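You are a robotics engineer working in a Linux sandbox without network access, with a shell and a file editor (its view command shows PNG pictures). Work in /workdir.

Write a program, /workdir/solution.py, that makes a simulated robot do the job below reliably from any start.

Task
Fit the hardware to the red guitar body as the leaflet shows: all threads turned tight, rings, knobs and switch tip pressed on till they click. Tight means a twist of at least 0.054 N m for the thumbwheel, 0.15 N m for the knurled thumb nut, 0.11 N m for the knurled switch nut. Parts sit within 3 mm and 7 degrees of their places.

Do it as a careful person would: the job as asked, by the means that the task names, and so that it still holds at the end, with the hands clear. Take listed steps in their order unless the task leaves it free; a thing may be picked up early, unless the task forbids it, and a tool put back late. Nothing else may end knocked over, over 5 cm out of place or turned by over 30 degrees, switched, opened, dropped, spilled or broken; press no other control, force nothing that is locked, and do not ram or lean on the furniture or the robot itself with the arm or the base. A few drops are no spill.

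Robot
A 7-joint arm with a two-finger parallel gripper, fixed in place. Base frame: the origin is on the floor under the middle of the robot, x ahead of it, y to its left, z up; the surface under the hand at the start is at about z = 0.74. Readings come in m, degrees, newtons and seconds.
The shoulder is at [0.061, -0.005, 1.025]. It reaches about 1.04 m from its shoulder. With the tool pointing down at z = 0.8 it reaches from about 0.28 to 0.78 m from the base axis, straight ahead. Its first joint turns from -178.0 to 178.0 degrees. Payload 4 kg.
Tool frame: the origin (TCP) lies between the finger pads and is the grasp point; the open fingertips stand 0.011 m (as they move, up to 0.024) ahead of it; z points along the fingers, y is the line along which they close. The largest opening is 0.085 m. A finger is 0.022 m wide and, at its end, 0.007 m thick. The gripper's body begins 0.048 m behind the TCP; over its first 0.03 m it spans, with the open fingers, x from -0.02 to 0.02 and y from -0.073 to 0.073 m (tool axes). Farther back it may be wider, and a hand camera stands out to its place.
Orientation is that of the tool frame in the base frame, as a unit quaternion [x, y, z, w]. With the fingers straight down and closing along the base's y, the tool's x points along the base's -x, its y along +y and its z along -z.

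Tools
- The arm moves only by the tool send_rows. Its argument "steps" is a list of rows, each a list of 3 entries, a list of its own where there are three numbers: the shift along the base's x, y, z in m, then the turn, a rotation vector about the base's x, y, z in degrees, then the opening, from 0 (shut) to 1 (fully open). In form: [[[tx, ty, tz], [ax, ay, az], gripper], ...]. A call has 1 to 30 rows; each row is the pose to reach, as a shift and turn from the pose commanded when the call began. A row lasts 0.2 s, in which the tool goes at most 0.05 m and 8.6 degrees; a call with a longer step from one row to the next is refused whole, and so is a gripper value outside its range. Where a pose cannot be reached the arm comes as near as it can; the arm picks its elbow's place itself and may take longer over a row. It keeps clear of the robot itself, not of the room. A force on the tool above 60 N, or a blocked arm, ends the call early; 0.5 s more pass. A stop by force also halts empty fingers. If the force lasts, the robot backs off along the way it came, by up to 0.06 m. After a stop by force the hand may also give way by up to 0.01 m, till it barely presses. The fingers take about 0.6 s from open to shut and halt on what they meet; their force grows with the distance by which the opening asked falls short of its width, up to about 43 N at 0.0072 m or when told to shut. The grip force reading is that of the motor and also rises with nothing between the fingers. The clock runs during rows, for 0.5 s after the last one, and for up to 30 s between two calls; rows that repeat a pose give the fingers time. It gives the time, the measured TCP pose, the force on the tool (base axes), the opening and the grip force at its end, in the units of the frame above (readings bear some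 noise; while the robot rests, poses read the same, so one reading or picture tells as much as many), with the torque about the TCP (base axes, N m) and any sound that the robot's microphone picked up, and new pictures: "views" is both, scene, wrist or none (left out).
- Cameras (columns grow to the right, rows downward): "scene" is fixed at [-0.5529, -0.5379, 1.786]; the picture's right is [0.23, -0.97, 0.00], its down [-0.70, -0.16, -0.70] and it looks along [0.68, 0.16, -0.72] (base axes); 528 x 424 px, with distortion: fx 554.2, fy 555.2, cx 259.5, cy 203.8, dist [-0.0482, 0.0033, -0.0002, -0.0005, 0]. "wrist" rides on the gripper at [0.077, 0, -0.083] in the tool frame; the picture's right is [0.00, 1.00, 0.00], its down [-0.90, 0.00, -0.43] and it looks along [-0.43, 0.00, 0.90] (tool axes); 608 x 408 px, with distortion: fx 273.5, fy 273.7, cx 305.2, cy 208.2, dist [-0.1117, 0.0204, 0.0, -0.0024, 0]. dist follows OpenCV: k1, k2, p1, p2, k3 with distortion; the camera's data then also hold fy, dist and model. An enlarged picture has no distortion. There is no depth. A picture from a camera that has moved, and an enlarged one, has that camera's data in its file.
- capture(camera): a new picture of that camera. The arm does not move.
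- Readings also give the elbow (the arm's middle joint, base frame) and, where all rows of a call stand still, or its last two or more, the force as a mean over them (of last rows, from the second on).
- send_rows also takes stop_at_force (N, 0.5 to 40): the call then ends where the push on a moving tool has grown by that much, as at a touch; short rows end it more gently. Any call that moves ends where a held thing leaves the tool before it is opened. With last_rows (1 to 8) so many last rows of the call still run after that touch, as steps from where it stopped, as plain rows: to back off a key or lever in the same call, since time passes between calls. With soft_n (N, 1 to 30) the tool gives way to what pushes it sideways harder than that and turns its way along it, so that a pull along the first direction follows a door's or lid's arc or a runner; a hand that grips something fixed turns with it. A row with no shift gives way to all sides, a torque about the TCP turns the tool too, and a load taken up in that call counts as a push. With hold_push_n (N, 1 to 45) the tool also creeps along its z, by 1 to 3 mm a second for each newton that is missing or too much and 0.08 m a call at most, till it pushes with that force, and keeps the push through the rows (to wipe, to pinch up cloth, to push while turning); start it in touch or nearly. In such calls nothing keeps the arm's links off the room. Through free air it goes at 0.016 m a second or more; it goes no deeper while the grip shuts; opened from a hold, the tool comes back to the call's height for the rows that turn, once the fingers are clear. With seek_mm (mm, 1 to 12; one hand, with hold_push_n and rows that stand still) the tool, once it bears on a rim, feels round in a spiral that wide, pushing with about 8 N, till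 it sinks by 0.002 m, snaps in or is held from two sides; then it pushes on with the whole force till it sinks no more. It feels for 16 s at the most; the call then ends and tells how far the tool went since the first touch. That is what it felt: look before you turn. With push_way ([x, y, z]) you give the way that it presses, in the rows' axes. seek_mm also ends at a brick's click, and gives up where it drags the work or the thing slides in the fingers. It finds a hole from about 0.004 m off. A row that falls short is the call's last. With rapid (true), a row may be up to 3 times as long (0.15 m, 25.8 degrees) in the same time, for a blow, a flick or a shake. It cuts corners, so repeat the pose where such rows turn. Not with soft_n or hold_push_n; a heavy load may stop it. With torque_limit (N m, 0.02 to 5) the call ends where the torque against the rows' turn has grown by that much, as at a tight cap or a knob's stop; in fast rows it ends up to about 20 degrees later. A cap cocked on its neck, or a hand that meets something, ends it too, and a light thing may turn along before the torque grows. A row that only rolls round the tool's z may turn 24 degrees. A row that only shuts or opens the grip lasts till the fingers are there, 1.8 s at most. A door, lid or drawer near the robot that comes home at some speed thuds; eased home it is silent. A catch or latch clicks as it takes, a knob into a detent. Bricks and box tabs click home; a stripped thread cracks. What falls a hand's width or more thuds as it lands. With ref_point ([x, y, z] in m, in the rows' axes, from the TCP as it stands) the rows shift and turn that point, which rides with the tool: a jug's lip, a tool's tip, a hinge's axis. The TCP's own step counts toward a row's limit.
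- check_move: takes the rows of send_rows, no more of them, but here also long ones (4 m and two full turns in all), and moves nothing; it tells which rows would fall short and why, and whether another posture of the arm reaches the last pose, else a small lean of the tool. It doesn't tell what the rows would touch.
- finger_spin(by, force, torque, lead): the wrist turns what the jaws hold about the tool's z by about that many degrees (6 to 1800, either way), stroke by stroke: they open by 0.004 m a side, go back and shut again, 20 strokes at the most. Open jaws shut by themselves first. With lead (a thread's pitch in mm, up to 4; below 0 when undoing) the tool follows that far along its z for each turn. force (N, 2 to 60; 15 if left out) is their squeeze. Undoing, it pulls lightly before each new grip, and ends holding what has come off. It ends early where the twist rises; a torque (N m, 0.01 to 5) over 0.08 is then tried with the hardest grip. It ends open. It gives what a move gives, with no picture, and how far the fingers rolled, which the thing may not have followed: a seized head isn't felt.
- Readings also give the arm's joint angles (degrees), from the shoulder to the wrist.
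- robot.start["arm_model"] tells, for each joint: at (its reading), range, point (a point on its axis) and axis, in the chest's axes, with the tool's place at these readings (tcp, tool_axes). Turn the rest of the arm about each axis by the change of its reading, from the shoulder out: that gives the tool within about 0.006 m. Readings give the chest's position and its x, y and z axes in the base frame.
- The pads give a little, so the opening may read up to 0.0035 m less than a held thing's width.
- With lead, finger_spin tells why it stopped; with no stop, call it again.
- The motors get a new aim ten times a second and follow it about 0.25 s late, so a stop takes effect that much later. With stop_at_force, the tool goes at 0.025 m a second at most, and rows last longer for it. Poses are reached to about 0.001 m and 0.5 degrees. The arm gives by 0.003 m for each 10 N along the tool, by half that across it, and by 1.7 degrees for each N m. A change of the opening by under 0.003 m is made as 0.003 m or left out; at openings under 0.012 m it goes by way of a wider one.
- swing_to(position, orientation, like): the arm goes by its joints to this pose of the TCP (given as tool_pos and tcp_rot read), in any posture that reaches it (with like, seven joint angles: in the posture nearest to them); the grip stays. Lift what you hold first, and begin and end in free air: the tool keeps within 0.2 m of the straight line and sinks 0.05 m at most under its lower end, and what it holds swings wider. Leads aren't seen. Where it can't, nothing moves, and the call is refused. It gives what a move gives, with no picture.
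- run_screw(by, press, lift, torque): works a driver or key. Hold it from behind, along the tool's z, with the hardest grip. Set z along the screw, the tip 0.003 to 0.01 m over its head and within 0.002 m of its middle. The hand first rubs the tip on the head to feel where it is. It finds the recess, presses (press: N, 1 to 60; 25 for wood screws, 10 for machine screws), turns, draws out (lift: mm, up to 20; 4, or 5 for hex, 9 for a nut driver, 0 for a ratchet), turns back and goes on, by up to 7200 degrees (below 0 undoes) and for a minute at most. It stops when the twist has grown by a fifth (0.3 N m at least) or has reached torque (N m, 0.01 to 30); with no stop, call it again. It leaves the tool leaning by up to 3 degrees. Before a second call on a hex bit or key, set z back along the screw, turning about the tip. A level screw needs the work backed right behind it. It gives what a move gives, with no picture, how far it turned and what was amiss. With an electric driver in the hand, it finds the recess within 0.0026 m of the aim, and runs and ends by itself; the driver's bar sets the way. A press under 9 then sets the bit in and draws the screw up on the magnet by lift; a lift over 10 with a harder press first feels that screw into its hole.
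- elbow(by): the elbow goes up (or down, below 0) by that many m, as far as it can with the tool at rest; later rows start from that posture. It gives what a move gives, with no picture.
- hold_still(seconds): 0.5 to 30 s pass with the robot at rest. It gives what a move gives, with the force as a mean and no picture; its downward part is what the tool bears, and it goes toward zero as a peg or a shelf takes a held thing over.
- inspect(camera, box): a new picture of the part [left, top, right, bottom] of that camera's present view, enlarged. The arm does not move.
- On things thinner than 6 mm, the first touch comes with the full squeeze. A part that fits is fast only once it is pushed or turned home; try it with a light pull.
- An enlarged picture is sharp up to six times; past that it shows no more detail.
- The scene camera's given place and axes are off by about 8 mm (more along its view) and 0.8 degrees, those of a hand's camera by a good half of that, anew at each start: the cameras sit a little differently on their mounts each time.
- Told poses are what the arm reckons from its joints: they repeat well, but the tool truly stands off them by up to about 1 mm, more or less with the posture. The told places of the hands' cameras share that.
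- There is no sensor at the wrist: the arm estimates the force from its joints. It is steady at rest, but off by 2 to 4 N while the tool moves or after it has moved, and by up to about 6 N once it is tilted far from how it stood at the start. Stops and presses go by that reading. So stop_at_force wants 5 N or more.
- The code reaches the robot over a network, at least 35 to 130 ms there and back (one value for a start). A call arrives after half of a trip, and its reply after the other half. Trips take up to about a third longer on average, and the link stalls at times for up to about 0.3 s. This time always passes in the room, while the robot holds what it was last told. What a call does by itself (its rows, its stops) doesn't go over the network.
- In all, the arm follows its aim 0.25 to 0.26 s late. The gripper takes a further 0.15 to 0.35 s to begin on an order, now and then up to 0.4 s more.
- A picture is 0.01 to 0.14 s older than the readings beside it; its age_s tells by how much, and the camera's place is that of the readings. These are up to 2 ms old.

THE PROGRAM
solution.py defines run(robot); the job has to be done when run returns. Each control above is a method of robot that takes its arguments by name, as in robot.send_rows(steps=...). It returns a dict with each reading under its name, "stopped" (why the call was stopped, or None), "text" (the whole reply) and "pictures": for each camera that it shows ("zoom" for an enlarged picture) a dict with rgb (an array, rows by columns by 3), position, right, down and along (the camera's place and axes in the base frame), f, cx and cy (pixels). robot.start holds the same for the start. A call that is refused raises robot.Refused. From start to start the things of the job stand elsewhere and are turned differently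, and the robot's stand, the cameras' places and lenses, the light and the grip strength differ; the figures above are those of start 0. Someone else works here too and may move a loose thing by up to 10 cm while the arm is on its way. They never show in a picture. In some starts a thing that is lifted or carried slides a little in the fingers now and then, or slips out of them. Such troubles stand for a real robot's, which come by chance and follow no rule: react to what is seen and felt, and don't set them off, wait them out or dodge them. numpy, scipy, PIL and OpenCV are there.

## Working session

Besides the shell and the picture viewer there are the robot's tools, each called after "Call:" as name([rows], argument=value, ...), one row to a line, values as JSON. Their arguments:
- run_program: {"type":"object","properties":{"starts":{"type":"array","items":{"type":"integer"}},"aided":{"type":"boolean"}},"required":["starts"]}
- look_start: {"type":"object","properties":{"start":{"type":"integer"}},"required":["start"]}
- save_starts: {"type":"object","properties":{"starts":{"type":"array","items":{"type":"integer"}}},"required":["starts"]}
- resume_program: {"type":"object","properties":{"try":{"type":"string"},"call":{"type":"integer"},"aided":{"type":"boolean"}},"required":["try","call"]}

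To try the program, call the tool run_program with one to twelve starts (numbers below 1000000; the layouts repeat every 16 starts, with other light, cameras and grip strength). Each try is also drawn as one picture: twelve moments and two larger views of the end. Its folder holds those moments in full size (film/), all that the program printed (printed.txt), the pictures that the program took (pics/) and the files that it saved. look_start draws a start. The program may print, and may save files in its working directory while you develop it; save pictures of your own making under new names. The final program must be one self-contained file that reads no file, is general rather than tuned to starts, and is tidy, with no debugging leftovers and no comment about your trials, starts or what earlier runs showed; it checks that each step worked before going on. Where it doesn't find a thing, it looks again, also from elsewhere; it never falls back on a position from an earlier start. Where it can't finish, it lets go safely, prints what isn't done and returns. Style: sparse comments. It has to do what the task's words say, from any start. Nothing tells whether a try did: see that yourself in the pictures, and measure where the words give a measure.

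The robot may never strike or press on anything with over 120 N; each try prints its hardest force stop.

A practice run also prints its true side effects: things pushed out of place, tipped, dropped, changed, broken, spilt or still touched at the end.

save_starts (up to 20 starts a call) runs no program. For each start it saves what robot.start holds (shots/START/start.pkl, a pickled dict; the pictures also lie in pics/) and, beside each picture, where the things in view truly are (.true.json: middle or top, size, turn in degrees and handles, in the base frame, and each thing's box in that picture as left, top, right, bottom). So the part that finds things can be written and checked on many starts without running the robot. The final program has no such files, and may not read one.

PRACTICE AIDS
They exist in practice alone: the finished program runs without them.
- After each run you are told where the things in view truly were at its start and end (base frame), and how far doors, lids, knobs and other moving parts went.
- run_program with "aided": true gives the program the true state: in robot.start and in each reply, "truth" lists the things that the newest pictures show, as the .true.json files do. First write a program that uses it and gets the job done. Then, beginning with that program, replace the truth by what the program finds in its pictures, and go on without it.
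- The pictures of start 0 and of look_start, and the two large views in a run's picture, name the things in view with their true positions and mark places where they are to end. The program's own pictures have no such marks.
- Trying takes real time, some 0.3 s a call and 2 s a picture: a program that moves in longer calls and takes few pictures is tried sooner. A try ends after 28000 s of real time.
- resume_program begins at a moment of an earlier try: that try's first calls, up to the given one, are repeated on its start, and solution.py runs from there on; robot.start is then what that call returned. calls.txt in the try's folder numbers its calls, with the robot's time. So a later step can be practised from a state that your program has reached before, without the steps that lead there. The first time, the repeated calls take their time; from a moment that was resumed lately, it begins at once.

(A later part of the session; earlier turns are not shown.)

```bash
cd /workdir; cat src/40_fit.py src/45_find.py src/47_hunt.py
```

```text
# ---------------------------------------------------------------- fitting shapes to pictures

def edge_field(rgb, seen, soft):
    """Saturated edge strength with twice the edge's direction as its phase."""
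    gx, gy = (cv2.Sobel(rgb, cv2.CV_32F, *d) / 8 for d in ((1, 0), (0, 1)))
    z = (gx * gx - gy * gy).sum(-1) + 2j * (gx * gy).sum(-1)
    return z / (np.abs(z) + soft ** 2) * cv2.erode(seen.astype(np.uint8), np.ones((3, 3)))


def edge_template(points, tangents, step, radius):
    template = np.zeros((2 * radius + 1,) * 2, np.complex64)
    uv = points[:, :2] / step + radius
    phase = -np.exp(2j * np.arctan2(tangents[:, 1], tangents[:, 0])) / len(uv)
    i, w = np.floor(uv).astype(int), uv % 1
    for a in (0, 1):
        for b in (0, 1):
            np.add.at(template, (i[:, 1] + b, i[:, 0] + a), phase * abs(1 - a - w[:, 0]) * abs(1 - b - w[:, 1]))
    return template


class Match:
    """The visible edges of a posed shape, paired with edges in a view."""

    def __init__(self, view, shape, pose, reach):
        self.view = view
        eye = carried(inverse(pose), view.camera[:3, 3])
        points, tangents = shape.edges(eye)
        uv = view.project(carried(pose, points))
        seen = view.shows(uv) & ~view.screened(carried(pose, points))
        self.points, uv = points[seen], uv[seen]
        self.scale = view.f / np.linalg.norm(eye - points.mean(0))
        self.reach = max(2.0, reach * self.scale)
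        if len(uv):
            way = unit(view.project(carried(pose, self.points + 1e-4 * tangents[seen])) - uv)
            self.normal = way[:, ::-1] * (1, -1)
            self.pair(uv)

    def pair(self, uv):
        d = np.arange(-self.reach - 1.5, self.reach + 1.6, 0.5)
        line = uv[:, None] + d[:, None] * self.normal[:, None]
        side = 1.5 * self.normal[:, None, ::-1] * (-1, 1)
        colours = sum(self.view.sample(line + k * side) for k in (-1, 0, 1)) / 3
        g = np.linalg.norm(colours[:, 2:] - colours[:, :-2], axis=2)
        mid, d = g[:, 1:-1], d[2:-2]
        peaks = ((mid >= g[:, 2:]) & (mid >= g[:, :-2])) * mid
        i, n = (np.sqrt(peaks) * np.exp(-(d / self.reach) ** 2)).argmax(1), np.arange(len(uv))
        a, b, c = g[n, i], g[n, i + 1], g[n, i + 2]
        self.offset = d[i] + 0.5 * np.clip(0.5 * (a - c) / np.minimum(a - 2 * b + c, -1e-6), -1, 1)
        self.target = uv + self.offset[:, None] * self.normal
        self.ridges = peaks ** 2 / (peaks ** 2 + 25)
        self.weight = self.ridges[n, i]

    def misses(self, pose, camera=None):
        return ((self.view.project(carried(pose, self.points), camera) - self.target) * self.normal).sum(1)

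    def merits(self, shifts, blur):
        """Summed edge strength for rows of shifts (px) along the normals."""
        sigma = max(1.2, 2 * blur * self.scale)
        ridges = ndimage.gaussian_filter1d(self.ridges, sigma, mode="constant") * sigma * 2.5
        columns = np.clip(np.round(2 * (shifts + self.reach - 0.5)).astype(int), 0, ridges.shape[1] - 1)
        return np.minimum(ridges, 1)[np.arange(len(ridges)), columns].sum(1)


def matches_of(views, shape, pose, reach):
    return [m for m in (Match(view, shape, pose, reach * MM) for view in views) if len(m.points)]


def slopes(function, x):
    return np.array([function(x + e) - function(x - e) for e in np.eye(len(x)) * 1e-6]).T / 2e-6


def settle(misses, weight, scale, x, centre, spread, rounds=3):
    """Robust least squares with a Gaussian prior on x."""
    for _ in range(rounds):
        r, J = misses(x), slopes(misses, x)
        w = weight / (scale ** 2 + r ** 2)
        x = x - np.linalg.solve(J.T @ (J * w[:, None]) + np.diag(spread ** -2.0),
                                J.T @ (w * r) + (x - centre) / spread ** 2)
    return x


def scatter(matches, posed, spread):
    """The best of many trial poses, drawn ever closer together."""
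    random, best = np.random.default_rng(0), np.zeros(6)
    rates = [slopes(lambda v: m.misses(posed(v)), best) for m in matches]
    count = sum(len(m.points) for m in matches)
    for width, blur in ((1.0, 0.35), (0.45, 0.22), (0.2, 0.12)):
        trials = np.vstack([best, best + random.normal(size=(1200, 6)) * spread * width])
        merit = sum(m.merits(trials @ J.T, blur * MM) for m, J in zip(matches, rates)) / count
        best = trials[(merit - 0.004 * ((trials / spread) ** 2).sum(1)).argmax()]
    return best


def support(views, shape, pose):
    """Share of the shape's visible edges that the pictures bear out."""
    hits = [m.weight * (np.abs(m.offset) < max(1.0, 0.35 * MM * m.scale)) for m in matches_of(views, shape, pose, 0.7)]
    hits = np.concatenate(hits + [np.zeros(0)])
    return hits.mean() if len(hits) > 15 else 0.0


def refine(views, shape, pose, spread, axes=np.eye(4), search=True):
    """Fits a pose; spread is its doubt in mm and degrees along axes given in the shape's frame."""
    spread = np.maximum(np.r_[np.multiply(spread[:3], MM), np.radians(spread[3:])], 1e-6)
    x, before, after = np.zeros(6), pose @ axes, inverse(axes)

    def posed(v):
        return before @ nudge(v) @ after
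    matches = matches_of(views, shape, pose, 3 * spread[:3].max() / MM + 2) if search else []
    if matches:
        x = scatter(matches, posed, spread)
    for reach in (0.9, 0.6, 0.4):
        matches = matches_of(views, shape, posed(x), reach)
        if matches:
            x = settle(lambda v: np.concatenate([m.misses(posed(v)) for m in matches]),
                       np.concatenate([m.weight for m in matches]),
                       np.concatenate([np.full(len(m.points), max(0.6, m.reach / 4)) for m in matches]),
                       x, np.zeros(6), spread, rounds=2)
    return posed(x)


def rough_body(view):
    """The body's pose from its red silhouette."""
    step = 0.006
    xs, ys = np.arange(-0.7, 1.1, step), np.arange(-1.0, 1.0, step)
    rgb, seen = view.rectified(grid(xs, ys, TABLE_Z + 0.8 * BODY_HEIGHT))
    red = np.clip((rgb[..., 0] / (rgb[..., 1:].max(-1) + 8) - 1.15) / 0.35, 0, 1)
    yaws = np.arange(-180, 180, 3)
    templates = []
    for yaw in yaws:
        corners = BODY_OUTLINE @ about(2, yaw)[:2, :2].T * MM / step + 45
        inside = cv2.fillPoly(np.zeros((91, 91), np.uint8), [np.int32(np.round(corners))], 1)
        templates.append((2.0 * inside - cv2.dilate(inside, np.ones((7, 7)))) / inside.sum())
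    scores = correlate((2 * red - 1) * seen, templates)
    score, yaw, at = max((s.max(), yaw, s.argmax()) for yaw, s in zip(yaws, scores))
    row, col = divmod(at, len(xs))
    return score, level([xs[col], ys[row], TABLE_Z + BODY_HEIGHT], yaw)


def locate_body(view, guess, reach=0.03, turn=8, heights=range(-20, 21, 4)):
    """The body's pose from the rims of its two pickup cavities."""
    step = 0.001
    span = np.arange(-0.08 - reach, 0.08 + reach, step)
    points, tangents = CAVITY_RIMS.edges(UP)
    yaws = np.arange(-turn, turn + 0.1, 1.0)
    templates = [edge_template(carried(about(2, a), points), carried(about(2, a), tangents), step, 80) for a in yaws]
    found = []
    for z in np.multiply(heights, MM):
        field = edge_field(*view.rectified(carried(guess, grid(span, span, z))), soft=6)
        _, yaw, at = max((s.max(), yaw, s.argmax()) for yaw, s in zip(yaws, correlate(field, templates)))
        row, col = divmod(at, len(span))
        pose = refine([view], CAVITY_RIMS, guess @ level([span[col], span[row], z], yaw), (1, 1, 3, 0.5, 0.5, 0.7))
        found.append((support([view], CAVITY_RIMS, pose), pose))
    return max(found, key=lambda f: f[0])


def calibrate(views, poses):
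    """The hand camera's mount and the body's pose that suit all the views."""
    def mount(v):
        return NOMINAL_MOUNT @ nudge(v[:6])

    def body(v):
        return start @ nudge(v[6:])
    start = level(np.r_[np.mean([T[:2, 3] for T in poses], 0), TABLE_Z + BODY_HEIGHT], heading(poses[0][:3, 0]))
    matches = [Match(view, CAVITY_RIMS, pose, 0.6 * MM) for view, pose in zip(views, poses)]
    spread = np.r_[[0.005] * 3, [0.01] * 3, 0.05, 0.05, 2e-5, 2e-5, 2e-5, 0.1]
    x = np.zeros(12)
    for scale in (30, 5, 1):
        x = settle(lambda v: np.concatenate([m.misses(body(v), m.view.tool @ mount(v)) for m in matches]),
                   np.concatenate([m.weight for m in matches]), scale, x, np.zeros(12), spread)
    error = max(np.median(np.abs(m.misses(body(x), m.view.tool @ mount(x)))) / m.scale for m in matches)
    return mount(x), body(x), error



# ---------------------------------------------------------------- finding parts

class Part:
    """A thing of some kind, where it was last seen."""

    def __init__(self, kind, pose, views=(), likeness=1.0):
        self.kind, self.pose, self.views, self.misses, self.hinders = kind, pose, [], 0, False
        if views:
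            self.score = (likeness + support(views, kind.shape, pose)) / 2
            self.colour = colour_of(views, kind, pose)

    @property
    def middle(self):
        return carried(self.pose, UP * self.kind.height / 2)

    @property
    def on_body(self):
        return self.middle[2] > TABLE_Z + BODY_HEIGHT / 2

    def gap_to(self, other):
        """The distance between the two parts' outlines as seen from above."""
        a, b = (carried(part.pose, part.kind.corners)[:, :2] for part in (self, other))
        hull = cv2.convexHull(np.float32((a[:, None] - b).reshape(-1, 2) / MM))
        return -cv2.pointPolygonTest(hull, (0, 0), True) * MM

    def clashes(self, other):
        """Whether the two sightings cannot both be true."""
        kinds = {self.kind, other.kind}
        if len(kinds) > 1 and (kinds & set(RESTS) or RING in kinds and not kinds & {PAD, PICKUP}):
            return False
        small, large = sorted((self, other), key=lambda part: part.kind.radius)
        outline = carried(large.pose, large.kind.corners)[:, :2] / MM
        inside = cv2.pointPolygonTest(cv2.convexHull(np.float32(outline)), tuple(small.middle[:2] / MM), True)
        return inside > -0.2 * small.kind.width / MM


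def mosaic_edges(views, points):
    field = np.zeros(points.shape[:2], np.complex64)
    for view in views:
        rgb, seen = view.rectified(points)
        if seen.any():
            edges = edge_field(rgb, seen, soft=5)
            field = np.where(np.abs(edges) > np.abs(field), edges, field)
    return field


def colour_of(views, kind, pose):
    """Median colour of a part's upper side."""
    scale = {RING: (0.9, 0.91, 1), TIP: (0.5, 0.5, 0.5)}.get(kind, (0.82, 0.82, 1))
    points = carried(pose, kind.shape.solids[0].upper * scale)
    colours = np.vstack([rgb[seen] for rgb, seen in (view.rectified(points) for view in views)])
    return np.median(colours, 0) if len(colours) else np.full(3, np.nan)


def candidates(views, kind, region, half, count):
    """Likely poses of a kind lying within half (x, y) of a level frame on the surface."""
    step = np.clip(kind.radius / 18, 0.0006, 0.0016)
    points, tangents = kind.shape.edges(carried(inverse(kind.lying), 10 * UP))
    points, tangents = carried(kind.lying, points), tangents @ kind.lying[:3, :3].T
    z = 0.006 if kind is TIP else kind.shape.solids[0].z1 * MM
    face = (np.abs(points[:, 2] - z) < (0.01 if kind is TIP else 0.001)) & (np.abs(tangents[:, 2]) < 0.7)
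    period = 180 if kind in RESTS else 360 if kind is TIP else kind.period
    yaws = np.arange(0, period or 1, np.degrees(1.6 * step / kind.radius))
    radius = int(kind.radius / step) + 3
    templates = [edge_template(carried(about(2, a), points[face]), carried(about(2, a), tangents[face]), step, radius)
                 for a in yaws]
    xs, ys = (np.arange(-h - kind.radius, h + kind.radius, step) for h in half)
    field = mosaic_edges(views, carried(region, grid(xs, ys, z + kind.perch)))
    best, turn = np.full(field.shape, -1.0), np.zeros(field.shape)
    for yaw, score in zip(yaws, correlate(field, templates)):
        turn[score > best] = yaw
        best = np.maximum(best, score)
    found = []
    while len(found) < count and best.max() > 0.4:
        row, col = divmod(best.argmax(), len(xs))
        pose = region @ level([xs[col], ys[row], kind.perch], turn[row, col]) @ kind.lying
        if kind.tint is None or kind.tint(colour_of(views, kind, pose)):
            found.append((best.max(), pose))
        cv2.circle(best, (int(col), int(row)), int(0.008 / step), -1.0, -1)
    return found


def fit_part(views, kind, pose, floor, leeway):
    """Fits a loose part: flat on the floor or on a rest, unless a tilted pose does better by the leeway."""
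    pose = kind.plain(pose)
    lying = kind.postures[posture(pose)]
    axes = kind.middle @ frame(rot=lying[:3, :3].T)
    centre = pose @ axes
    turn = min(8.0, np.degrees(0.001 / kind.radius)) if kind.period or posture(pose) == 1 else 0
    snug = (1, 1, 0.25, 0.1, 0.1, turn)
    lowest = min(floor, carried(pose, kind.corners)[:, 2].min()) - 0.001

    def flat(z, yaw=0):
        return level(np.r_[centre[:2, 3], floor + z], heading(centre[:3, 0]) + yaw) @ lying

    def rated(start, spread, bonus):
        fit = refine(views, kind.shape, start, spread, axes)
        sunk = max(0.0, lowest - carried(fit, kind.corners)[:, 2].min())
        return support(views, kind.shape, fit) + bonus - 0.1 * sunk / MM, fit
    fits = [rated(flat(z), snug, leeway - z) for z in ((0, 0.0013, 0.008) if kind.perch else (0,))]
    if kind in RESTS or kind is TIP:
        fits.append(rated(flat(0, 180), snug, leeway))
    if kind not in RESTS and max(merit for merit, _ in fits) < 0.97:
        fits.append(rated(pose, (1, 1, 2, 3, 3, turn), 0))
        for a in np.arange(6 * (kind in (WHEEL, WASHER))) * np.pi / 3:
            tipped = nudge(np.radians(25 if kind is WHEEL else 12) * np.r_[0, 0, 0, np.cos(a), np.sin(a), 0])
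            fits.append(rated(flat(0.004) @ axes @ tipped @ inverse(axes), (0.7, 0.7, 1, 5, 5, 0), 0))
    return kind.plain(max(fits, key=lambda fit: fit[0])[1])


def sightings(views, kinds, region, half, leeway=0.3):
    found = []
    for kind in kinds:
        for likeness, pose in candidates(views, kind, region, half, kind.count + 1):
            if likeness > 0.45:
                found.append(Part(kind, fit_part(views, kind, pose, region[2, 3], leeway), views, likeness))
    return found


def sifted(found, known=()):
    """The best sightings that agree with each other, with what is known and with the number of each kind."""
    kept = list(known)
    for part in sorted(found, key=lambda p: -p.score):
        have = sum(other.kind is part.kind for other in kept)
        if part.score > 0.6 and have < part.kind.count and not any(part.clashes(other) for other in kept):
            kept.append(part)
    return kept[len(known):]


# ---------------------------------------------------------------- finding a part that has tumbled

def attitudes(kind):
    """Ways in which a part can be tipped against a line of sight, and how likely they are."""
    rolls = range(-45, 46, 15) if kind is GUARD else range(0, 91 if kind.reversible else 181, 15)
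    pitches = range(-42, 43, 14) if kind.period else (0,)
    return [(about(0, pitch) @ about(1, roll) @ inverse(kind.middle), 1 - 0.004 * abs(pitch))
            for roll, pitch in product(rolls, pitches)]


def distinct(kind, poses, count):
    """The first few poses that differ from each other."""
    ends = [(0, 0, 0), (0, 0, kind.height)] + [(0, y * kind.length / 2, 0) for y in (-1, 1) if kind.period]
    kept = []
    for pose in poses:
        marks = carried(pose, ends)
        if all(np.linalg.norm(marks[:, None] - other, axis=2).min(1).max() > 0.003 + kind.radius / 10
               or pose[:3, 2] @ known[:3, 2] < 0.95 for known, other in kept):
            kept.append((pose, marks))
            if len(kept) == count:
                break
    return [pose for pose, _ in kept]


class Hunt:
    """Searches a view from above for a part in any attitude, among known posed shapes."""

    def __init__(self, view, kind, relief, known):
        self.view, self.kind, self.relief, self.eye = view, kind, relief, view.camera[:3, 3]
        self.turn = np.degrees(0.001 / kind.radius)
        self.familiar = np.zeros(view.clear.shape, np.uint8)
        for shape, pose in known:
            radius = round(0.001 * view.f / (self.eye[2] - pose[2, 3]))
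            for u, v in np.clip(view.project(self.edges(shape, pose)), -99, 9999).round().astype(int).tolist():
                cv2.circle(self.familiar, (u, v), radius, 1, -1)

    def edges(self, shape, pose):
        return carried(pose, shape.edges(carried(inverse(pose), self.eye))[0])

    def explained(self, points):
        i = np.clip(self.view.project(points).round(), 0, self.view.size - 1).astype(int)
        return self.familiar[i[..., 1], i[..., 0]]

    def strange_edges(self, points):
        rgb, seen = self.view.rectified(points)
        strength = np.hypot(*(np.linalg.norm(cv2.Sobel(rgb, cv2.CV_32F, *d), axis=2) for d in ((1, 0), (0, 1))))
        crest = strength / (cv2.dilate(strength, np.ones((3, 3))) + 1e-6)
        return edge_field(rgb, seen, soft=5) * np.sqrt(crest) * (1 - 0.75 * self.explained(points))

    def tinted(self, pose):
        """Whether the colours inside a pose's outline could be the part's."""
        kind = self.kind
        scale = (0.9, 0.91, 1) if kind is RING else (0.8, 0.8, 0.6)
        rgb, seen = self.view.rectified(carried(pose, kind.shape.solids[0].upper[::3] * scale))
        if not seen.any() or np.mean(red(rgb[seen].T)) > 0.3:
            return False
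        return kind.tint is None or kind.tint(np.median(rgb[seen], 0))

    def glimpses(self, centre, half):
        """Rough poses within half of a point, the likeliest first."""
        kind = self.kind
        ground = self.relief.heights(grid(*(c + np.linspace(-half, half, 25) for c in centre[:2])), 0)
        heights = np.array([np.percentile(ground, 97) + 0.012 + kind.radius / 3, ground.min() + 0.003])
        facing = frame(self.eye, rotation(arc(UP, unit(self.eye - centre))))
        near, far = (self.eye[2] - heights) / facing[2, 2]
        depths = np.linspace(near, far, int(2 + (far - near) / min(0.025, 0.0007 / kind.radius)))
        step = np.clip(kind.radius / 16, 0.0006, 0.0018)
        radius, inner = int(1.1 * np.hypot(kind.radius, kind.height / 2) / step) + 3, int(half / step)
        n = fft.next_fast_len(2 * (inner + radius) + 1)
        span = (np.arange(n) - inner - radius) * step
        planes = [facing @ frame(-depth * UP) for depth in depths]
        spectra = fft.fft2(np.complex64([self.strange_edges(carried(plane, grid(span, span))) for plane in planes]))
        peaks = []
        for attitude, odds in attitudes(kind):
            points, tangents = kind.shape.edges(carried(inverse(attitude), UP * depths.mean()))
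            points, tangents = carried(attitude, points), tangents @ attitude[:3, :3].T
            broadside = np.abs(tangents[:, 2]) < 0.85
            points, tangents = (points / (1 - points[:, 2:] / depths.mean()))[broadside], tangents[broadside]
            for yaw in np.arange(0, 360, np.degrees(1.8 * step / kind.radius) if kind.period else 12):
                turn = about(2, yaw)
                template = edge_template(carried(turn, points), carried(turn, tangents), step, radius)
                scores = fft.ifft2(spectra * np.conj(fft.fft2(template, (n, n)))).real
                scores = scores[:, :2 * inner + 1, :2 * inner + 1]
                i, row, col = np.unravel_index(scores.argmax(), scores.shape)
                pose = planes[i] @ frame(np.r_[col - inner, row - inner, 0] * step) @ turn @ attitude
                peaks.append((scores.max() * odds * len(points) ** 0.3, pose))
        return (pose for _, pose in sorted(peaks, key=lambda peak: -peak[0]) if self.tinted(pose))

    def merit(self, views, pose):
        """Edge support, less for a pose that is buried, afloat, on known edges or on its side."""
        kind, slack = self.kind, 0.004 if len(views) > 1 else 0.015
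        corners, edges = carried(pose, kind.corners), self.edges(kind.shape, pose)
        buried = np.mean(self.relief.heights(corners, 0) - corners[:, 2] > slack)
        afloat = max(0.0, -self.relief.depth(carried(pose, kind.inside), 3) - slack)
        borrowed = max(0.0, self.explained(edges).mean() - 0.45)
        share = len(edges) / len(kind.shape.edges(UP)[0])
        doubt = 0.5 * buried + 20 * afloat + borrowed + 0.08 * (posture(pose) == 1 and kind is not TIP)
        return support(views, kind.shape, pose) + 0.15 * np.log(min(share, 1.2)) - doubt

    def grounded(self, pose):
        """Poses flat on the ground that the view could take for this one."""
        kind, middle = self.kind, carried(pose, UP * self.kind.height / 2)
        if kind.period:
            yaw = heading(pose[:3, 1]) - 90
        else:
            yaw = heading(pose[:3, 2])
        floors = np.percentile(self.relief.heights(carried(pose, kind.inside), 0), (30, 80), method="lower")
        for floor, lying, turn in product(set(floors.round(3)), kind.postures[:3 - kind.reversible], (0, 180)):
            if not turn or posture(lying) == 1 and not kind.reversible or kind.period == 360:
                z = floor + (lying @ kind.middle)[2, 3]
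                spot = self.eye + (middle - self.eye) * (z - self.eye[2]) / (middle[2] - self.eye[2])
                yield level(np.r_[spot[:2], floor], yaw + turn) @ lying

    def narrowed(self, views, poses, spread, count):
        """The best few of the poses, fitted with a spread along and across the line of sight."""
        def fitted(pose):
            sight = rotation(arc(UP, unit(self.eye - pose[:3, 3])))
            return refine(views, self.kind.shape, pose, spread, self.kind.middle @ frame(rot=pose[:3, :3].T @ sight))
        return distinct(self.kind, sorted(map(fitted, poses), key=lambda pose: -self.merit(views, pose)), count)

    def suspects(self, centre, half):
        """Groups of likely poses, one for each spot that is worth a closer look."""
        poses = distinct(self.kind, self.glimpses(centre, half), 40)
        poses = self.narrowed([self.view], poses, (0.7, 0.7, 4, 5, 5, self.turn), 20)
        while poses and self.merit([self.view], poses[0]) > 0.5:
            close = [np.linalg.norm((pose - poses[0])[:2, 3]) < 0.025 for pose in poses]
            yield [pose for pose, near in zip(poses, close) if near]
            poses = [pose for pose, near in zip(poses, close) if not near]

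    def confirmed(self, poses, side_views):
        """The part in the pose that views from the side bear out best."""
        views = [self.view] + side_views
        flat = distinct(self.kind, [flat for pose in poses[:4] for flat in self.grounded(pose)], 16)
        poses = (self.narrowed(views, poses, (0.7, 0.7, 6, 3, 3, self.turn / 2), 5)
                 + self.narrowed(views, flat, (2, 2, 1, 1, 1, self.turn), 3))
        pose, = self.narrowed(views, poses, (1, 1, 1.5, 6, 6, self.turn), 1)
        part = Part(self.kind, self.kind.plain(pose), views)
        part.views, part.score = views, self.merit(views, pose) * self.tinted(pose)
        return part
```

```bash
cd /workdir; cat src/50_room.py src/60_hand.py src/70_grips.py
```

```text
# ---------------------------------------------------------------- free room

def filled(corners, n=7):
    """Points on the surface of a box given by its eight corners."""
    w = np.c_[np.linspace(1, 0, n), np.linspace(0, 1, n)]
    points = np.einsum("ia,jb,kc,abcd->ijkd", w, w, w, corners.reshape(2, 2, 2, 3))
    shell = np.ones((n, n, n), bool)
    shell[1:-1, 1:-1, 1:-1] = False
    return points[shell]


HAND_BODY = np.vstack([filled(box(*limits) * MM) for limits in [
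    ((-36, 36), (-45, 45), (-170, -85)), ((-42, 42), (-42, 42), (-330, -170)),
    ((38, 100), (-16, 16), (-127, -83)), ((38, 82), (-48, 48), (-167, -146)), ((-57, -34), (-20, 20), (-123, -83))]])


@lru_cache(None)
def hand_points(*openings):
    """Points on the fingers' ends, and on the rest of the hand, in the tool frame."""
    pieces = [[filled(piece) for piece in finger_boxes(opening)] for opening in openings]
    return np.vstack([p for each in pieces for p in each[:6]]), np.vstack(pieces[-1][6:] + [HAND_BODY])


LEAFLET_FOOT, LEAFLET_LEAN, LEAFLET_HEIGHT, WALL = 0.173, np.radians(30), 0.27, 0.382


class Relief:
    """The heights of all that stands on the table, on a millimetre grid."""
    CORNER = np.array([-650, -400])

    def __init__(self, table, leaflet, body, fitted, loose=()):
        self.back, self.leaflet = inverse(table), leaflet
        self.z = np.full((900, 1300), TABLE_Z, np.float32)
        outline = self.cells(carried(body, along(BODY_OUTLINE, 0, 3)[0]))
        cv2.fillPoly(self.z, [outline], body[2, 3])
        cv2.polylines(self.z, [outline], True, body[2, 3], 9)
        for rim, z in [NECK_POCKET] + [(rim, -CAVITY_DEPTH) for rim, _ in RIMS.values()]:
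            cv2.fillPoly(self.z, [self.cells(carried(body, along(rim, 0, 1)[0]))], body[2, 3] + z * MM)
        for solid in BODY_FEATURES.solids:
            self.stand(carried(body, solid.corners))
        for part in [*fitted, *loose]:
            pose = lifted(part.pose, 0.0025 * (part in loose and part.kind not in RESTS))
            hole = carried(pose, RING.shape.marks[0][0]) if part.kind is RING else None
            for solid in part.kind.shape.solids:
                self.stand(carried(pose, solid.corners), hole)
        self.grown = {}

    def cells(self, points):
        return np.round(carried(self.back, points)[..., :2] / MM - self.CORNER).astype(np.int32)

    def stand(self, corners, hole=None):
        mask = cv2.fillConvexPoly(np.zeros(self.z.shape, np.uint8), cv2.convexHull(self.cells(corners)), 1)
        if hole is not None:
            cv2.fillConvexPoly(mask, cv2.convexHull(self.cells(hole)), 0)
        np.maximum(self.z, np.float32(corners[:, 2].max()), out=self.z, where=mask > 0)

    def heights(self, points, margin):
        """The greatest height within margin (mm) of each point."""
        if margin not in self.grown:
            kernel = cv2.getStructuringElement(cv2.MORPH_ELLIPSE if margin < 10 else cv2.MORPH_RECT,
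                                               (2 * margin + 1,) * 2)
            self.grown[margin] = cv2.dilate(self.z, kernel)
        cells = np.clip(self.cells(points), 0, np.array(self.z.shape[::-1]) - 1)
        return self.grown[margin][cells[..., 1], cells[..., 0]]

    def depth(self, points, margin):
        return (self.heights(points, margin) - points[:, 2]).max()

    def intrusion(self, tool, openings, margin=1):
        """By how much the tool would have to rise to be clear."""
        ends, others = hand_points(*(round(opening, 3) for opening in openings))
        return max(self.depth(carried(tool, ends), margin), self.depth(carried(tool, others), 2 * margin + 1) + 0.003)

    def gap(self, tool, opening, load=np.zeros((0, 3))):
        """How far the hand and its load keep from the leaflet and the wall behind it."""
        points = np.vstack(hand_points(round(opening, 3)) + (load,))
        x, y, z = carried(self.back @ tool, points).T
        before = (LEAFLET_FOOT - y) * np.cos(LEAFLET_LEAN) + z * np.sin(LEAFLET_LEAN)
        board = np.max([self.leaflet[0] - x, x - self.leaflet[1], before, -before - 0.04, z - LEAFLET_HEIGHT], axis=0)
        return min(board.min(), WALL - y.max())


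def leaflet_sides(views, table):
    """Where the leaflet's stand ends to the left and right, along the body."""
    sides = []
    for xs in (np.arange(-0.3, -0.16, MM), np.arange(0.27, 0.13, -MM)):
        field = mosaic_edges(views, carried(table, grid(xs, np.arange(0.19, 0.31, MM))))
        lines = np.flatnonzero(np.percentile(ndimage.maximum_filter1d(field.real, 3), 25, axis=0) > 0.6)
        sides.append(xs[lines[0] if len(lines) else 0])
    return sides

# ---------------------------------------------------------------- the arm

FULL_OPENING = 0.085
ARM_GIVE = 0.0003


class Hand:
    """Moves the tool and takes pictures with its camera."""

    def __init__(self, robot):
        self.robot, self.reply = robot, robot.start
        self.order = robot.start["grip_width"]
        self.mount = NOMINAL_MOUNT
        self.lens = robot.start["pictures"]["wrist"]
        self.offsets = []
        self.clicked = False
        model = robot.start["arm_model"]
        shoulder, elbow, wrist = (np.array(model["point"][i]) for i in (1, 3, 5))
        self.shoulder = np.r_[model["point"][0][:2], shoulder[2]] + robot.start["chest position"]
        self.links = [np.linalg.norm(v) for v in (elbow - shoulder, wrist - elbow, model["tcp"] - wrist)]

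    @property
    def pose(self):
        return frame(self.reply["tool_pos"], Rotation.from_quat(self.reply["tcp_rot"]).as_matrix())

    @property
    def width(self):
        return self.reply["grip_width"]

    @property
    def flipped(self):
        """Whether the wrist has come to bend the other way, which leaves its last joint little room."""
        return self.reply["joint angles"][5] < 0

    def bearing(self, p):
        return heading(p - self.shoulder)

    def wrist(self, T):
        return T[:3, 3] - self.links[2] * T[:3, 2] - self.shoulder

    def joints(self, T):
        """Joint angles for a pose with the elbow up, or None where it is out of comfortable reach."""
        upper, fore, _ = self.links
        w = self.wrist(T)
        d = np.linalg.norm(w)
        if not 0.27 < d < upper + fore - 0.008 or np.hypot(w[0], w[1]) < 0.17:
            return None
        bend = np.degrees(np.arccos((d * d - upper ** 2 - fore ** 2) / (2 * upper * fore)))
        raised = np.degrees(np.arccos(w[2] / d) - np.arccos((d * d + upper ** 2 - fore ** 2) / (2 * d * upper)))
        R = ((about(2, heading(w)) @ about(1, raised + bend)).T @ T @ about(2, 180))[:3, :3]
        roll, pitch, spin = heading(R[:, 2]), np.degrees(np.arccos(R[2, 2])), heading(R[2] * (-1, 1, 1))
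        if abs(roll) > 130 or not 12 < pitch < 111 or abs(spin) > 155:
            return None
        return [heading(w), raised, 0.0, bend, -roll, pitch, -spin]

    def within_reach(self, T):
        """The pose, drawn toward the shoulder if need be."""
        w = self.wrist(T)
        room = np.sqrt(max((sum(self.links[:2]) - 0.007) ** 2 - w[2] ** 2, 0.01))
        excess = max(0.0, np.hypot(w[0], w[1]) - room)
        return frame(-excess * unit(w * (1, 1, 0))) @ T

    def ask(self, control, **arguments):
        try:
            self.reply = getattr(self.robot, control)(**arguments)
        except self.robot.Refused as refusal:
            raise Setback(f"the robot refused a move: {refusal}") from None
        self.clicked |= "snap" in str(self.reply.get("heard"))
        return self.reply["stopped"]

    def rows(self, poses, openings=None):
        now = self.pose
        grips = np.clip(np.divide(openings or [self.order] * len(poses), FULL_OPENING), 0, 1)
        return [[(T[:3, 3] - now[:3, 3]).tolist(), np.degrees(rotvec(T @ inverse(now))).tolist(), float(grip)]
                for T, grip in zip(poses, grips)]

    def send(self, poses, openings=None, **options):
        return self.ask("send_rows", steps=self.rows(poses, openings), **options)

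    def keeps_clear(self, *goals):
        """Whether the arm keeps off the robot's own stand on its way through the poses."""
        poses = self.path([self.pose, *goals])
        try:
            verdict = self.robot.check_move(steps=self.rows(poses[::-1][::1 + len(poses) // 8][::-1]))
        except self.robot.Refused:
            return True
        return "robot's body" not in verdict["text"]

    def line(self, goal, step=0.03, rest=1, **options):
        """Goes straight to a nearby pose."""
        now = self.pose
        shift, turn = goal[:3, 3] - now[:3, 3], rotvec(goal @ inverse(now))
        n = int(min(30 - rest, 1 + max(np.linalg.norm(shift) / step, np.degrees(np.linalg.norm(turn)) / 8)))
        poses = [frame(now[:3, 3] + shift * s, rotation(turn * s) @ now[:3, :3]) for s in np.arange(1, n + 1) / n]
        return self.send(poses + poses[-1:] * rest, **options)

    def settle(self, goal):
        """Goes to a nearby pose and makes up for what the arm falls short of it."""
        self.line(goal, 0.01, rest=3)
        if not alike(self.pose, goal, 0.0002, 0.23):
            self.line(goal, rest=3)

    def unload(self):
        """Takes back what the arm has given under a push."""
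        push = self.reply["wrist_force"][2]
        if push > 3.5:
            self.send([lifted(self.pose, (push - 1.5) * ARM_GIVE)] * 2)

    def lower(self, goal, force=7):
        """Creeps down to a pose till something is touched; tells how far above it the tool is."""
        self.line(goal, 0.001, stop_at_force=force)
        self.unload()
        return self.pose[2, 3] - goal[2, 3]

    def push(self, force, **options):
        self.send([self.pose] * 10, hold_push_n=force, push_way=[0, 0, -1], **options)
        self.unload()

    def roll(self, poses, opening, **options):
        """Sets the fingers at the first pose, then goes through the others."""
        openings, self.order = [self.order] + [opening] * (len(poses) + 1), opening
        return self.send(poses[:1] + poses + poses[-1:], openings, **options)

    def unwound(self, T):
        """Position, lean and yaw of a pose, the yaw counted the way the wrist can turn."""
        lean = arc(-UP, T[:3, 2])
        bearing = self.bearing(T[:3, 3])
        yaw = bearing + wrapped(heading(rotation(-lean) @ T[:3, 0]) - bearing)
        return np.r_[T[:3, 3], np.degrees(lean[:2]), yaw]

    def path(self, waypoints):
        """Poses a row apart from the first waypoint to the last."""
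        states = [self.unwound(T) for T in waypoints]
        poses = [waypoints[0]]
        for a, b in zip(states, states[1:]):
            turn = np.linalg.norm(b[3:5] - a[3:5]) + abs(b[5] - a[5])
            n = int(1 + max(np.linalg.norm(b[:3] - a[:3]) / 0.025, turn / 7.5))
            for s in np.linspace(a, b, n + 1)[1:]:
                lean = rotation(np.radians([s[3], s[4], 0]))
                poses.append(self.within_reach(frame(s[:3], lean @ pointing(s[:3], s[5])[:3, :3])))
        return poses[:-1] + waypoints[-1:]

    def follow(self, waypoints):
        """Goes through free air by way of the given poses."""
        poses = [self.pose]
        for T in waypoints:
            poses += self.path([poses[-1], T])[1:]
        if abs(self.reply["joint angles"][2]) > 45:
            self.ask("elbow", by=0.3)
        for i in range(1, len(poses), 22):
            rows = self.path([self.pose, poses[i]])[1:] + poses[i + 1:i + 22]
            if self.send(rows) or not alike(self.pose, rows[-1], 0.015, 6):
                raise Setback(f"the arm was held up on its way ({self.reply['stopped'] or 'out of reach'})")

    def swing(self, T):
        """Goes to a pose by the joints, ending with the elbow up."""
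        self.ask("swing_to", position=T[:3, 3].tolist(), like=[float(a) for a in self.joints(T)],
                 orientation=Rotation.from_matrix(T[:3, :3]).as_quat().tolist())

    def unflip(self):
        """Swings the wrist back to its usual posture, high above the table."""
        self.line(self.within_reach(lifted(self.pose, TABLE_Z + 0.36 - self.pose[2, 3])))
        bearing = self.bearing(self.pose[:3, 3])
        place = carried(level(np.r_[self.shoulder[:2], TABLE_Z + 0.36], bearing), [0.43, 0, 0])
        self.line(frame(place, self.pose[:3, :3]))
        self.swing(pointing(place, bearing, 35))

    def open(self, opening):
        self.order = opening
        self.send([self.pose] * 2)

    def wrap(self, picture):
        camera = told_pose(picture)
        tool = camera @ inverse(NOMINAL_MOUNT)
        self.offsets.append(tool[:3, 3] - self.reply["tool_pos"])
        tool[:3, 3] = self.reply["tool_pos"] + (self.offsets[-1] - np.mean(self.offsets, 0)) / 2
        return View(picture, tool @ self.mount, tool, self.width)

    def zoom(self, centre, half):
        """The enlarged picture round a pixel of the hand camera."""
        size = np.array(self.lens["rgb"].shape[1::-1])
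        half = np.clip(half, size / 12, size / 2)
        centre = np.clip(centre, half, size - half)
        corners = np.r_[centre - half, centre + half].round()
        return self.robot.inspect(camera="wrist", box=[int(c) for c in corners])["pictures"]["zoom"]

    def look(self, points):
        """A view that takes in the given points."""
        uv = View(self.lens, self.pose @ self.mount).project(np.asarray(points))
        return self.wrap(self.zoom((uv.min(0) + uv.max(0)) / 2, np.ptp(uv, axis=0) / 2))

    def aimed(self, target, distance, yaw, lean):
        """A pose whose camera faces the target, leaning or turned otherwise where the reach asks for it."""
        outward = wrapped(self.bearing(target) - yaw)
        changes = sorted(product(np.linspace(0, 1, 5), range(-30, 56, 5)), key=lambda c: abs(c[1]) + 30 * c[0])
        for share, more in changes:
            T = pointing((0, 0, 0), yaw + share * outward, np.clip(lean + more, -25, 55))
            camera = T @ self.mount
            T[:3, 3] = target - distance * camera[:3, 2] - camera[:3, 3]
            if self.joints(T):
                return T
        raise Setback("the camera cannot be brought there")


# ---------------------------------------------------------------- grips

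class Hold:
    """Two opposite faces to pinch (mm): their distance, top, and how far down the pads should and must reach.

    From a final hold the part can be fitted, with the fingers up to slant degrees off its axis.
    """

    def __init__(self, width, top, bite, least, way=None, at=(0, 0), final=True, slant=0):
        self.width, self.top, self.bite, self.least = np.multiply([width, top, bite, least], MM)
        self.way, self.at, self.final, self.slant = way, np.r_[at, 0] * MM, final, slant


def spread_along(width, top, bite, least, *offsets):
    return [Hold(width, top, bite, least, 0, (0, y), final=False) for y in (0, *offsets, *np.negative(offsets))]


HOLDS = {
    WHEEL: [Hold(18, 5, 5.5, 2.8)],
    THUMB_NUT: [Hold(21, 10, 7.5, 4)],
    SWITCH_NUT: [Hold(19, 6.5, 5.5, 3.5)],
    WASHER: [Hold(36, 2, 6, 1.4, slant=40)],
    KNOB: [Hold(25, 13, 10.5, 6)],
    TIP: [Hold(9.2, 13.6, 10, 7)],
    PAD: [Hold(37.5, 8, 6, 5, 0), Hold(69.5, 8, 6.5, 5, 90, final=False)] + spread_along(37.5, 8, 7, 5, 18),
    PICKUP: [Hold(38, 21.5, 8.2, 7, 0), Hold(70, 21.5, 16, 8, 90, final=False)] + spread_along(38, 21.5, 16, 8, 15),
    RING: [Hold(48, 7, 5.5, 4.5, 0)] + spread_along(48, 7, 6, 3, 24)
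    + [Hold(8.3, 7, 6, 3, 90, (0, y), final=False) for y in (-39.7, 39.7)],
    TAILPIECE: [Hold(18.4, 14.5, 12.5, 10, 0), Hold(58.2, 14.5, 6, 5, 90, final=False)]
    + spread_along(18.4, 14.5, 13, 9, 16),
    BRIDGE: [Hold(12, 10, 8, 5, 0)] + spread_along(12, 10, 9, 5, 20, 34),
    GUARD: [Hold(45.5, 2.5, 6, 1.8, 80, (22, -0.8), slant=40), Hold(45.5, 2.5, 6, 1.8, 85, (0, 2), final=False),
            Hold(41, 2.5, 6, 1.8, 85, (-20, 4), final=False)],
}
TUMBLED_HOLDS = {
    (TIP, 1): [Hold(9.2, 9, 8.5, 7, 90, (1, 0), slant=38), Hold(9.2, 9, 8.5, 7, 90, (-1, 0), final=False),
               Hold(17, 9, 8.5, 7, 0, final=False)],
    (TAILPIECE, 1): spread_along(14.5, 18.4, 13, 6, 16) + [Hold(58.2, 18.4, 14, 6, 90, (6, 0), final=False)]
    + [Hold(7.8, 18.4, 14, 9, 0, (-3.4, y), final=False) for y in (-43, 43)],
    (TAILPIECE, 2): spread_along(18.4, 14.5, 9, 5, 16, 30, 43),
    (BRIDGE, 1): spread_along(12, 11.9, 10, 5, 18, 36),
    (BRIDGE, 2): spread_along(12, 12.8, 9.5, 5, 18, 36),
}
LEANS = (0, 10, 20, 30, 38, 46, 54, 60, 64, -15, -30)
Grip = namedtuple("Grip", "tool held width opening bite risk cost final")


def holds_of(part):
    kind, lies = part.kind, posture(part.pose)
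    if (kind, lies) in TUMBLED_HOLDS:
        return TUMBLED_HOLDS[kind, lies]
    if lies == 0:
        return HOLDS[kind]
    width, length, height = kind.width / MM, kind.length / MM, kind.height / MM
    if lies == 2:
        return [Hold(length, height, height - 1.5, height / 2, 90 if kind.period else None, final=False)]
    x = np.clip(12 - height / 2, 1, height / 2 + 3)
    return [Hold(length, width, min(width - 1.5, width / 2 + 10), width / 2 + 2.5, 90, (at, 0), final=False)
            for at in (x, -x)]


def toppling(kind, held, lying):
    """The tool's pose from which a part too long for the jaws, if held by its +y end, falls into a posture."""
    for turn in (0, 180) if kind in (TAILPIECE, BRIDGE) else ():
        tool = kind.tipped(lying) @ inverse(held @ about(2, turn))
        if tool[2, 2] < -0.42 and carried(tool, 0.018 * UP)[1] > kind.length / 2 - 0.011:
            return tool


def regrips(kind, held, width):
    """How often a part so held must be laid down and taken again, a quarter turn each time."""
    points = np.vstack(hand_points(round(width, 3)))
    for count, lying in enumerate(kind.preferred):
        tool = lying @ inverse(held)
        if tool[2, 2] < -0.42 and carried(tool, points)[:, 2].min() > -0.0045:
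            return count + 1
        if toppling(kind, held, lying) is not None:
            return count + 1.2
    return 3


def pinch(base, hold, yaw, lean, roll):
    """The tool pose that puts the pads' lowest corners as far down the hold as they should go."""
    T = pointing((0, 0, 0), yaw, lean)
    slope = np.tan(np.radians(abs(lean) + 0.01))
    side = np.copysign(1, lean)
    corner = carried(T, [-0.011 * side, 0, fingertip(hold.width)])
    back = side * min(0.011 * np.cos(np.radians(lean)), 0.0015 * (1 / slope - slope))
    ahead = about(2, yaw)[:3, 0]
    T[:3, 3] = -corner - back * ahead
    return base @ frame(hold.at + UP * (hold.top - hold.bite), rotation(ahead * np.radians(roll))) @ T


def grips(part, relief, hand, awkward=False):
    """The ways to take hold of a part where it lies, the best first; awkward ones turn it as the jaws close."""
    kind, down = part.kind, about(0, 180)
    base = part.pose @ inverse(kind.postures[posture(part.pose)])
    outward = hand.bearing(part.middle)
    found = []
    for hold in holds_of(part):
        if hold.way is None:
            yaws, skews, rolls = outward - heading(base[:3, 0]) + np.arange(-150, 151, 3 if awkward else 10), [0], [0, 11]
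        else:
            yaws, skews, rolls = (hold.way + 90, hold.way - 90), [0, 13, 25, 35], [0, 11, 22, 33]
        skews = {sign * a for a in skews for sign in (-1, 1)} if awkward else [0]
        rolls = {sign * a for a in rolls for sign in (-1, 1)} if awkward and hold.top > hold.width / 3 else [0]
        for yaw, skew, lean, roll in product(yaws, skews, LEANS, rolls):
            span = hold.width / np.cos(np.radians(skew)) + 0.022 * np.tan(np.radians(abs(skew)))
            span += hold.top * np.sin(np.radians(abs(roll)))
            tool = pinch(base, hold, yaw + skew, lean, roll)
            if (span > FULL_OPENING - 0.005 or tilt_of(tool) > 65 or abs(tool[2, 1]) > (0.55 if awkward else 0.3)
                    or not hand.joints(lifted(tool, 0.01))):
                continue
            for gap, margin, penalty in ((0.011, 3, 0), (0.008, 2, 1), (0.005, 1, 3)):
                opening = min(span + gap, FULL_OPENING)
                rise = max(0.0, relief.intrusion(tool, (hold.width, opening), margin) + 0.0004)
                if hold.bite - rise >= hold.least and relief.gap(tool, opening) > (4 * margin - 2) * MM:
                    risk = penalty + 3 * awkward + 4 * (rise / max(hold.bite - hold.least, 0.002)) ** 2
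                    cost = (risk + rise / hold.bite + tilt_of(tool) / 20 + 8 * abs(tool[2, 1])
                            + (abs(skew) + abs(roll) / 2) / 6 + np.linalg.norm(hold.at) * 40
                            + abs(wrapped(heading(tool[:3, 0]) - outward)) / 120)
                    held = inverse(lifted(pinch(base, hold, yaw, lean, 0), rise)) @ part.pose
                    held = down @ kind.plain(down @ held)
                    final = hold.final and not (skew or roll) and -held[2, 2] > np.cos(np.radians(hold.slant + 0.5))
                    cost += 0 if final else 7 * regrips(kind, held, hold.width)
                    found.append(Grip(lifted(tool, rise), held, hold.width, opening, hold.bite - rise, risk, cost, final))
                    break
    if found or awkward:
        return sorted(found, key=lambda grip: grip.cost)
    return grips(part, relief, hand, awkward=True)
```

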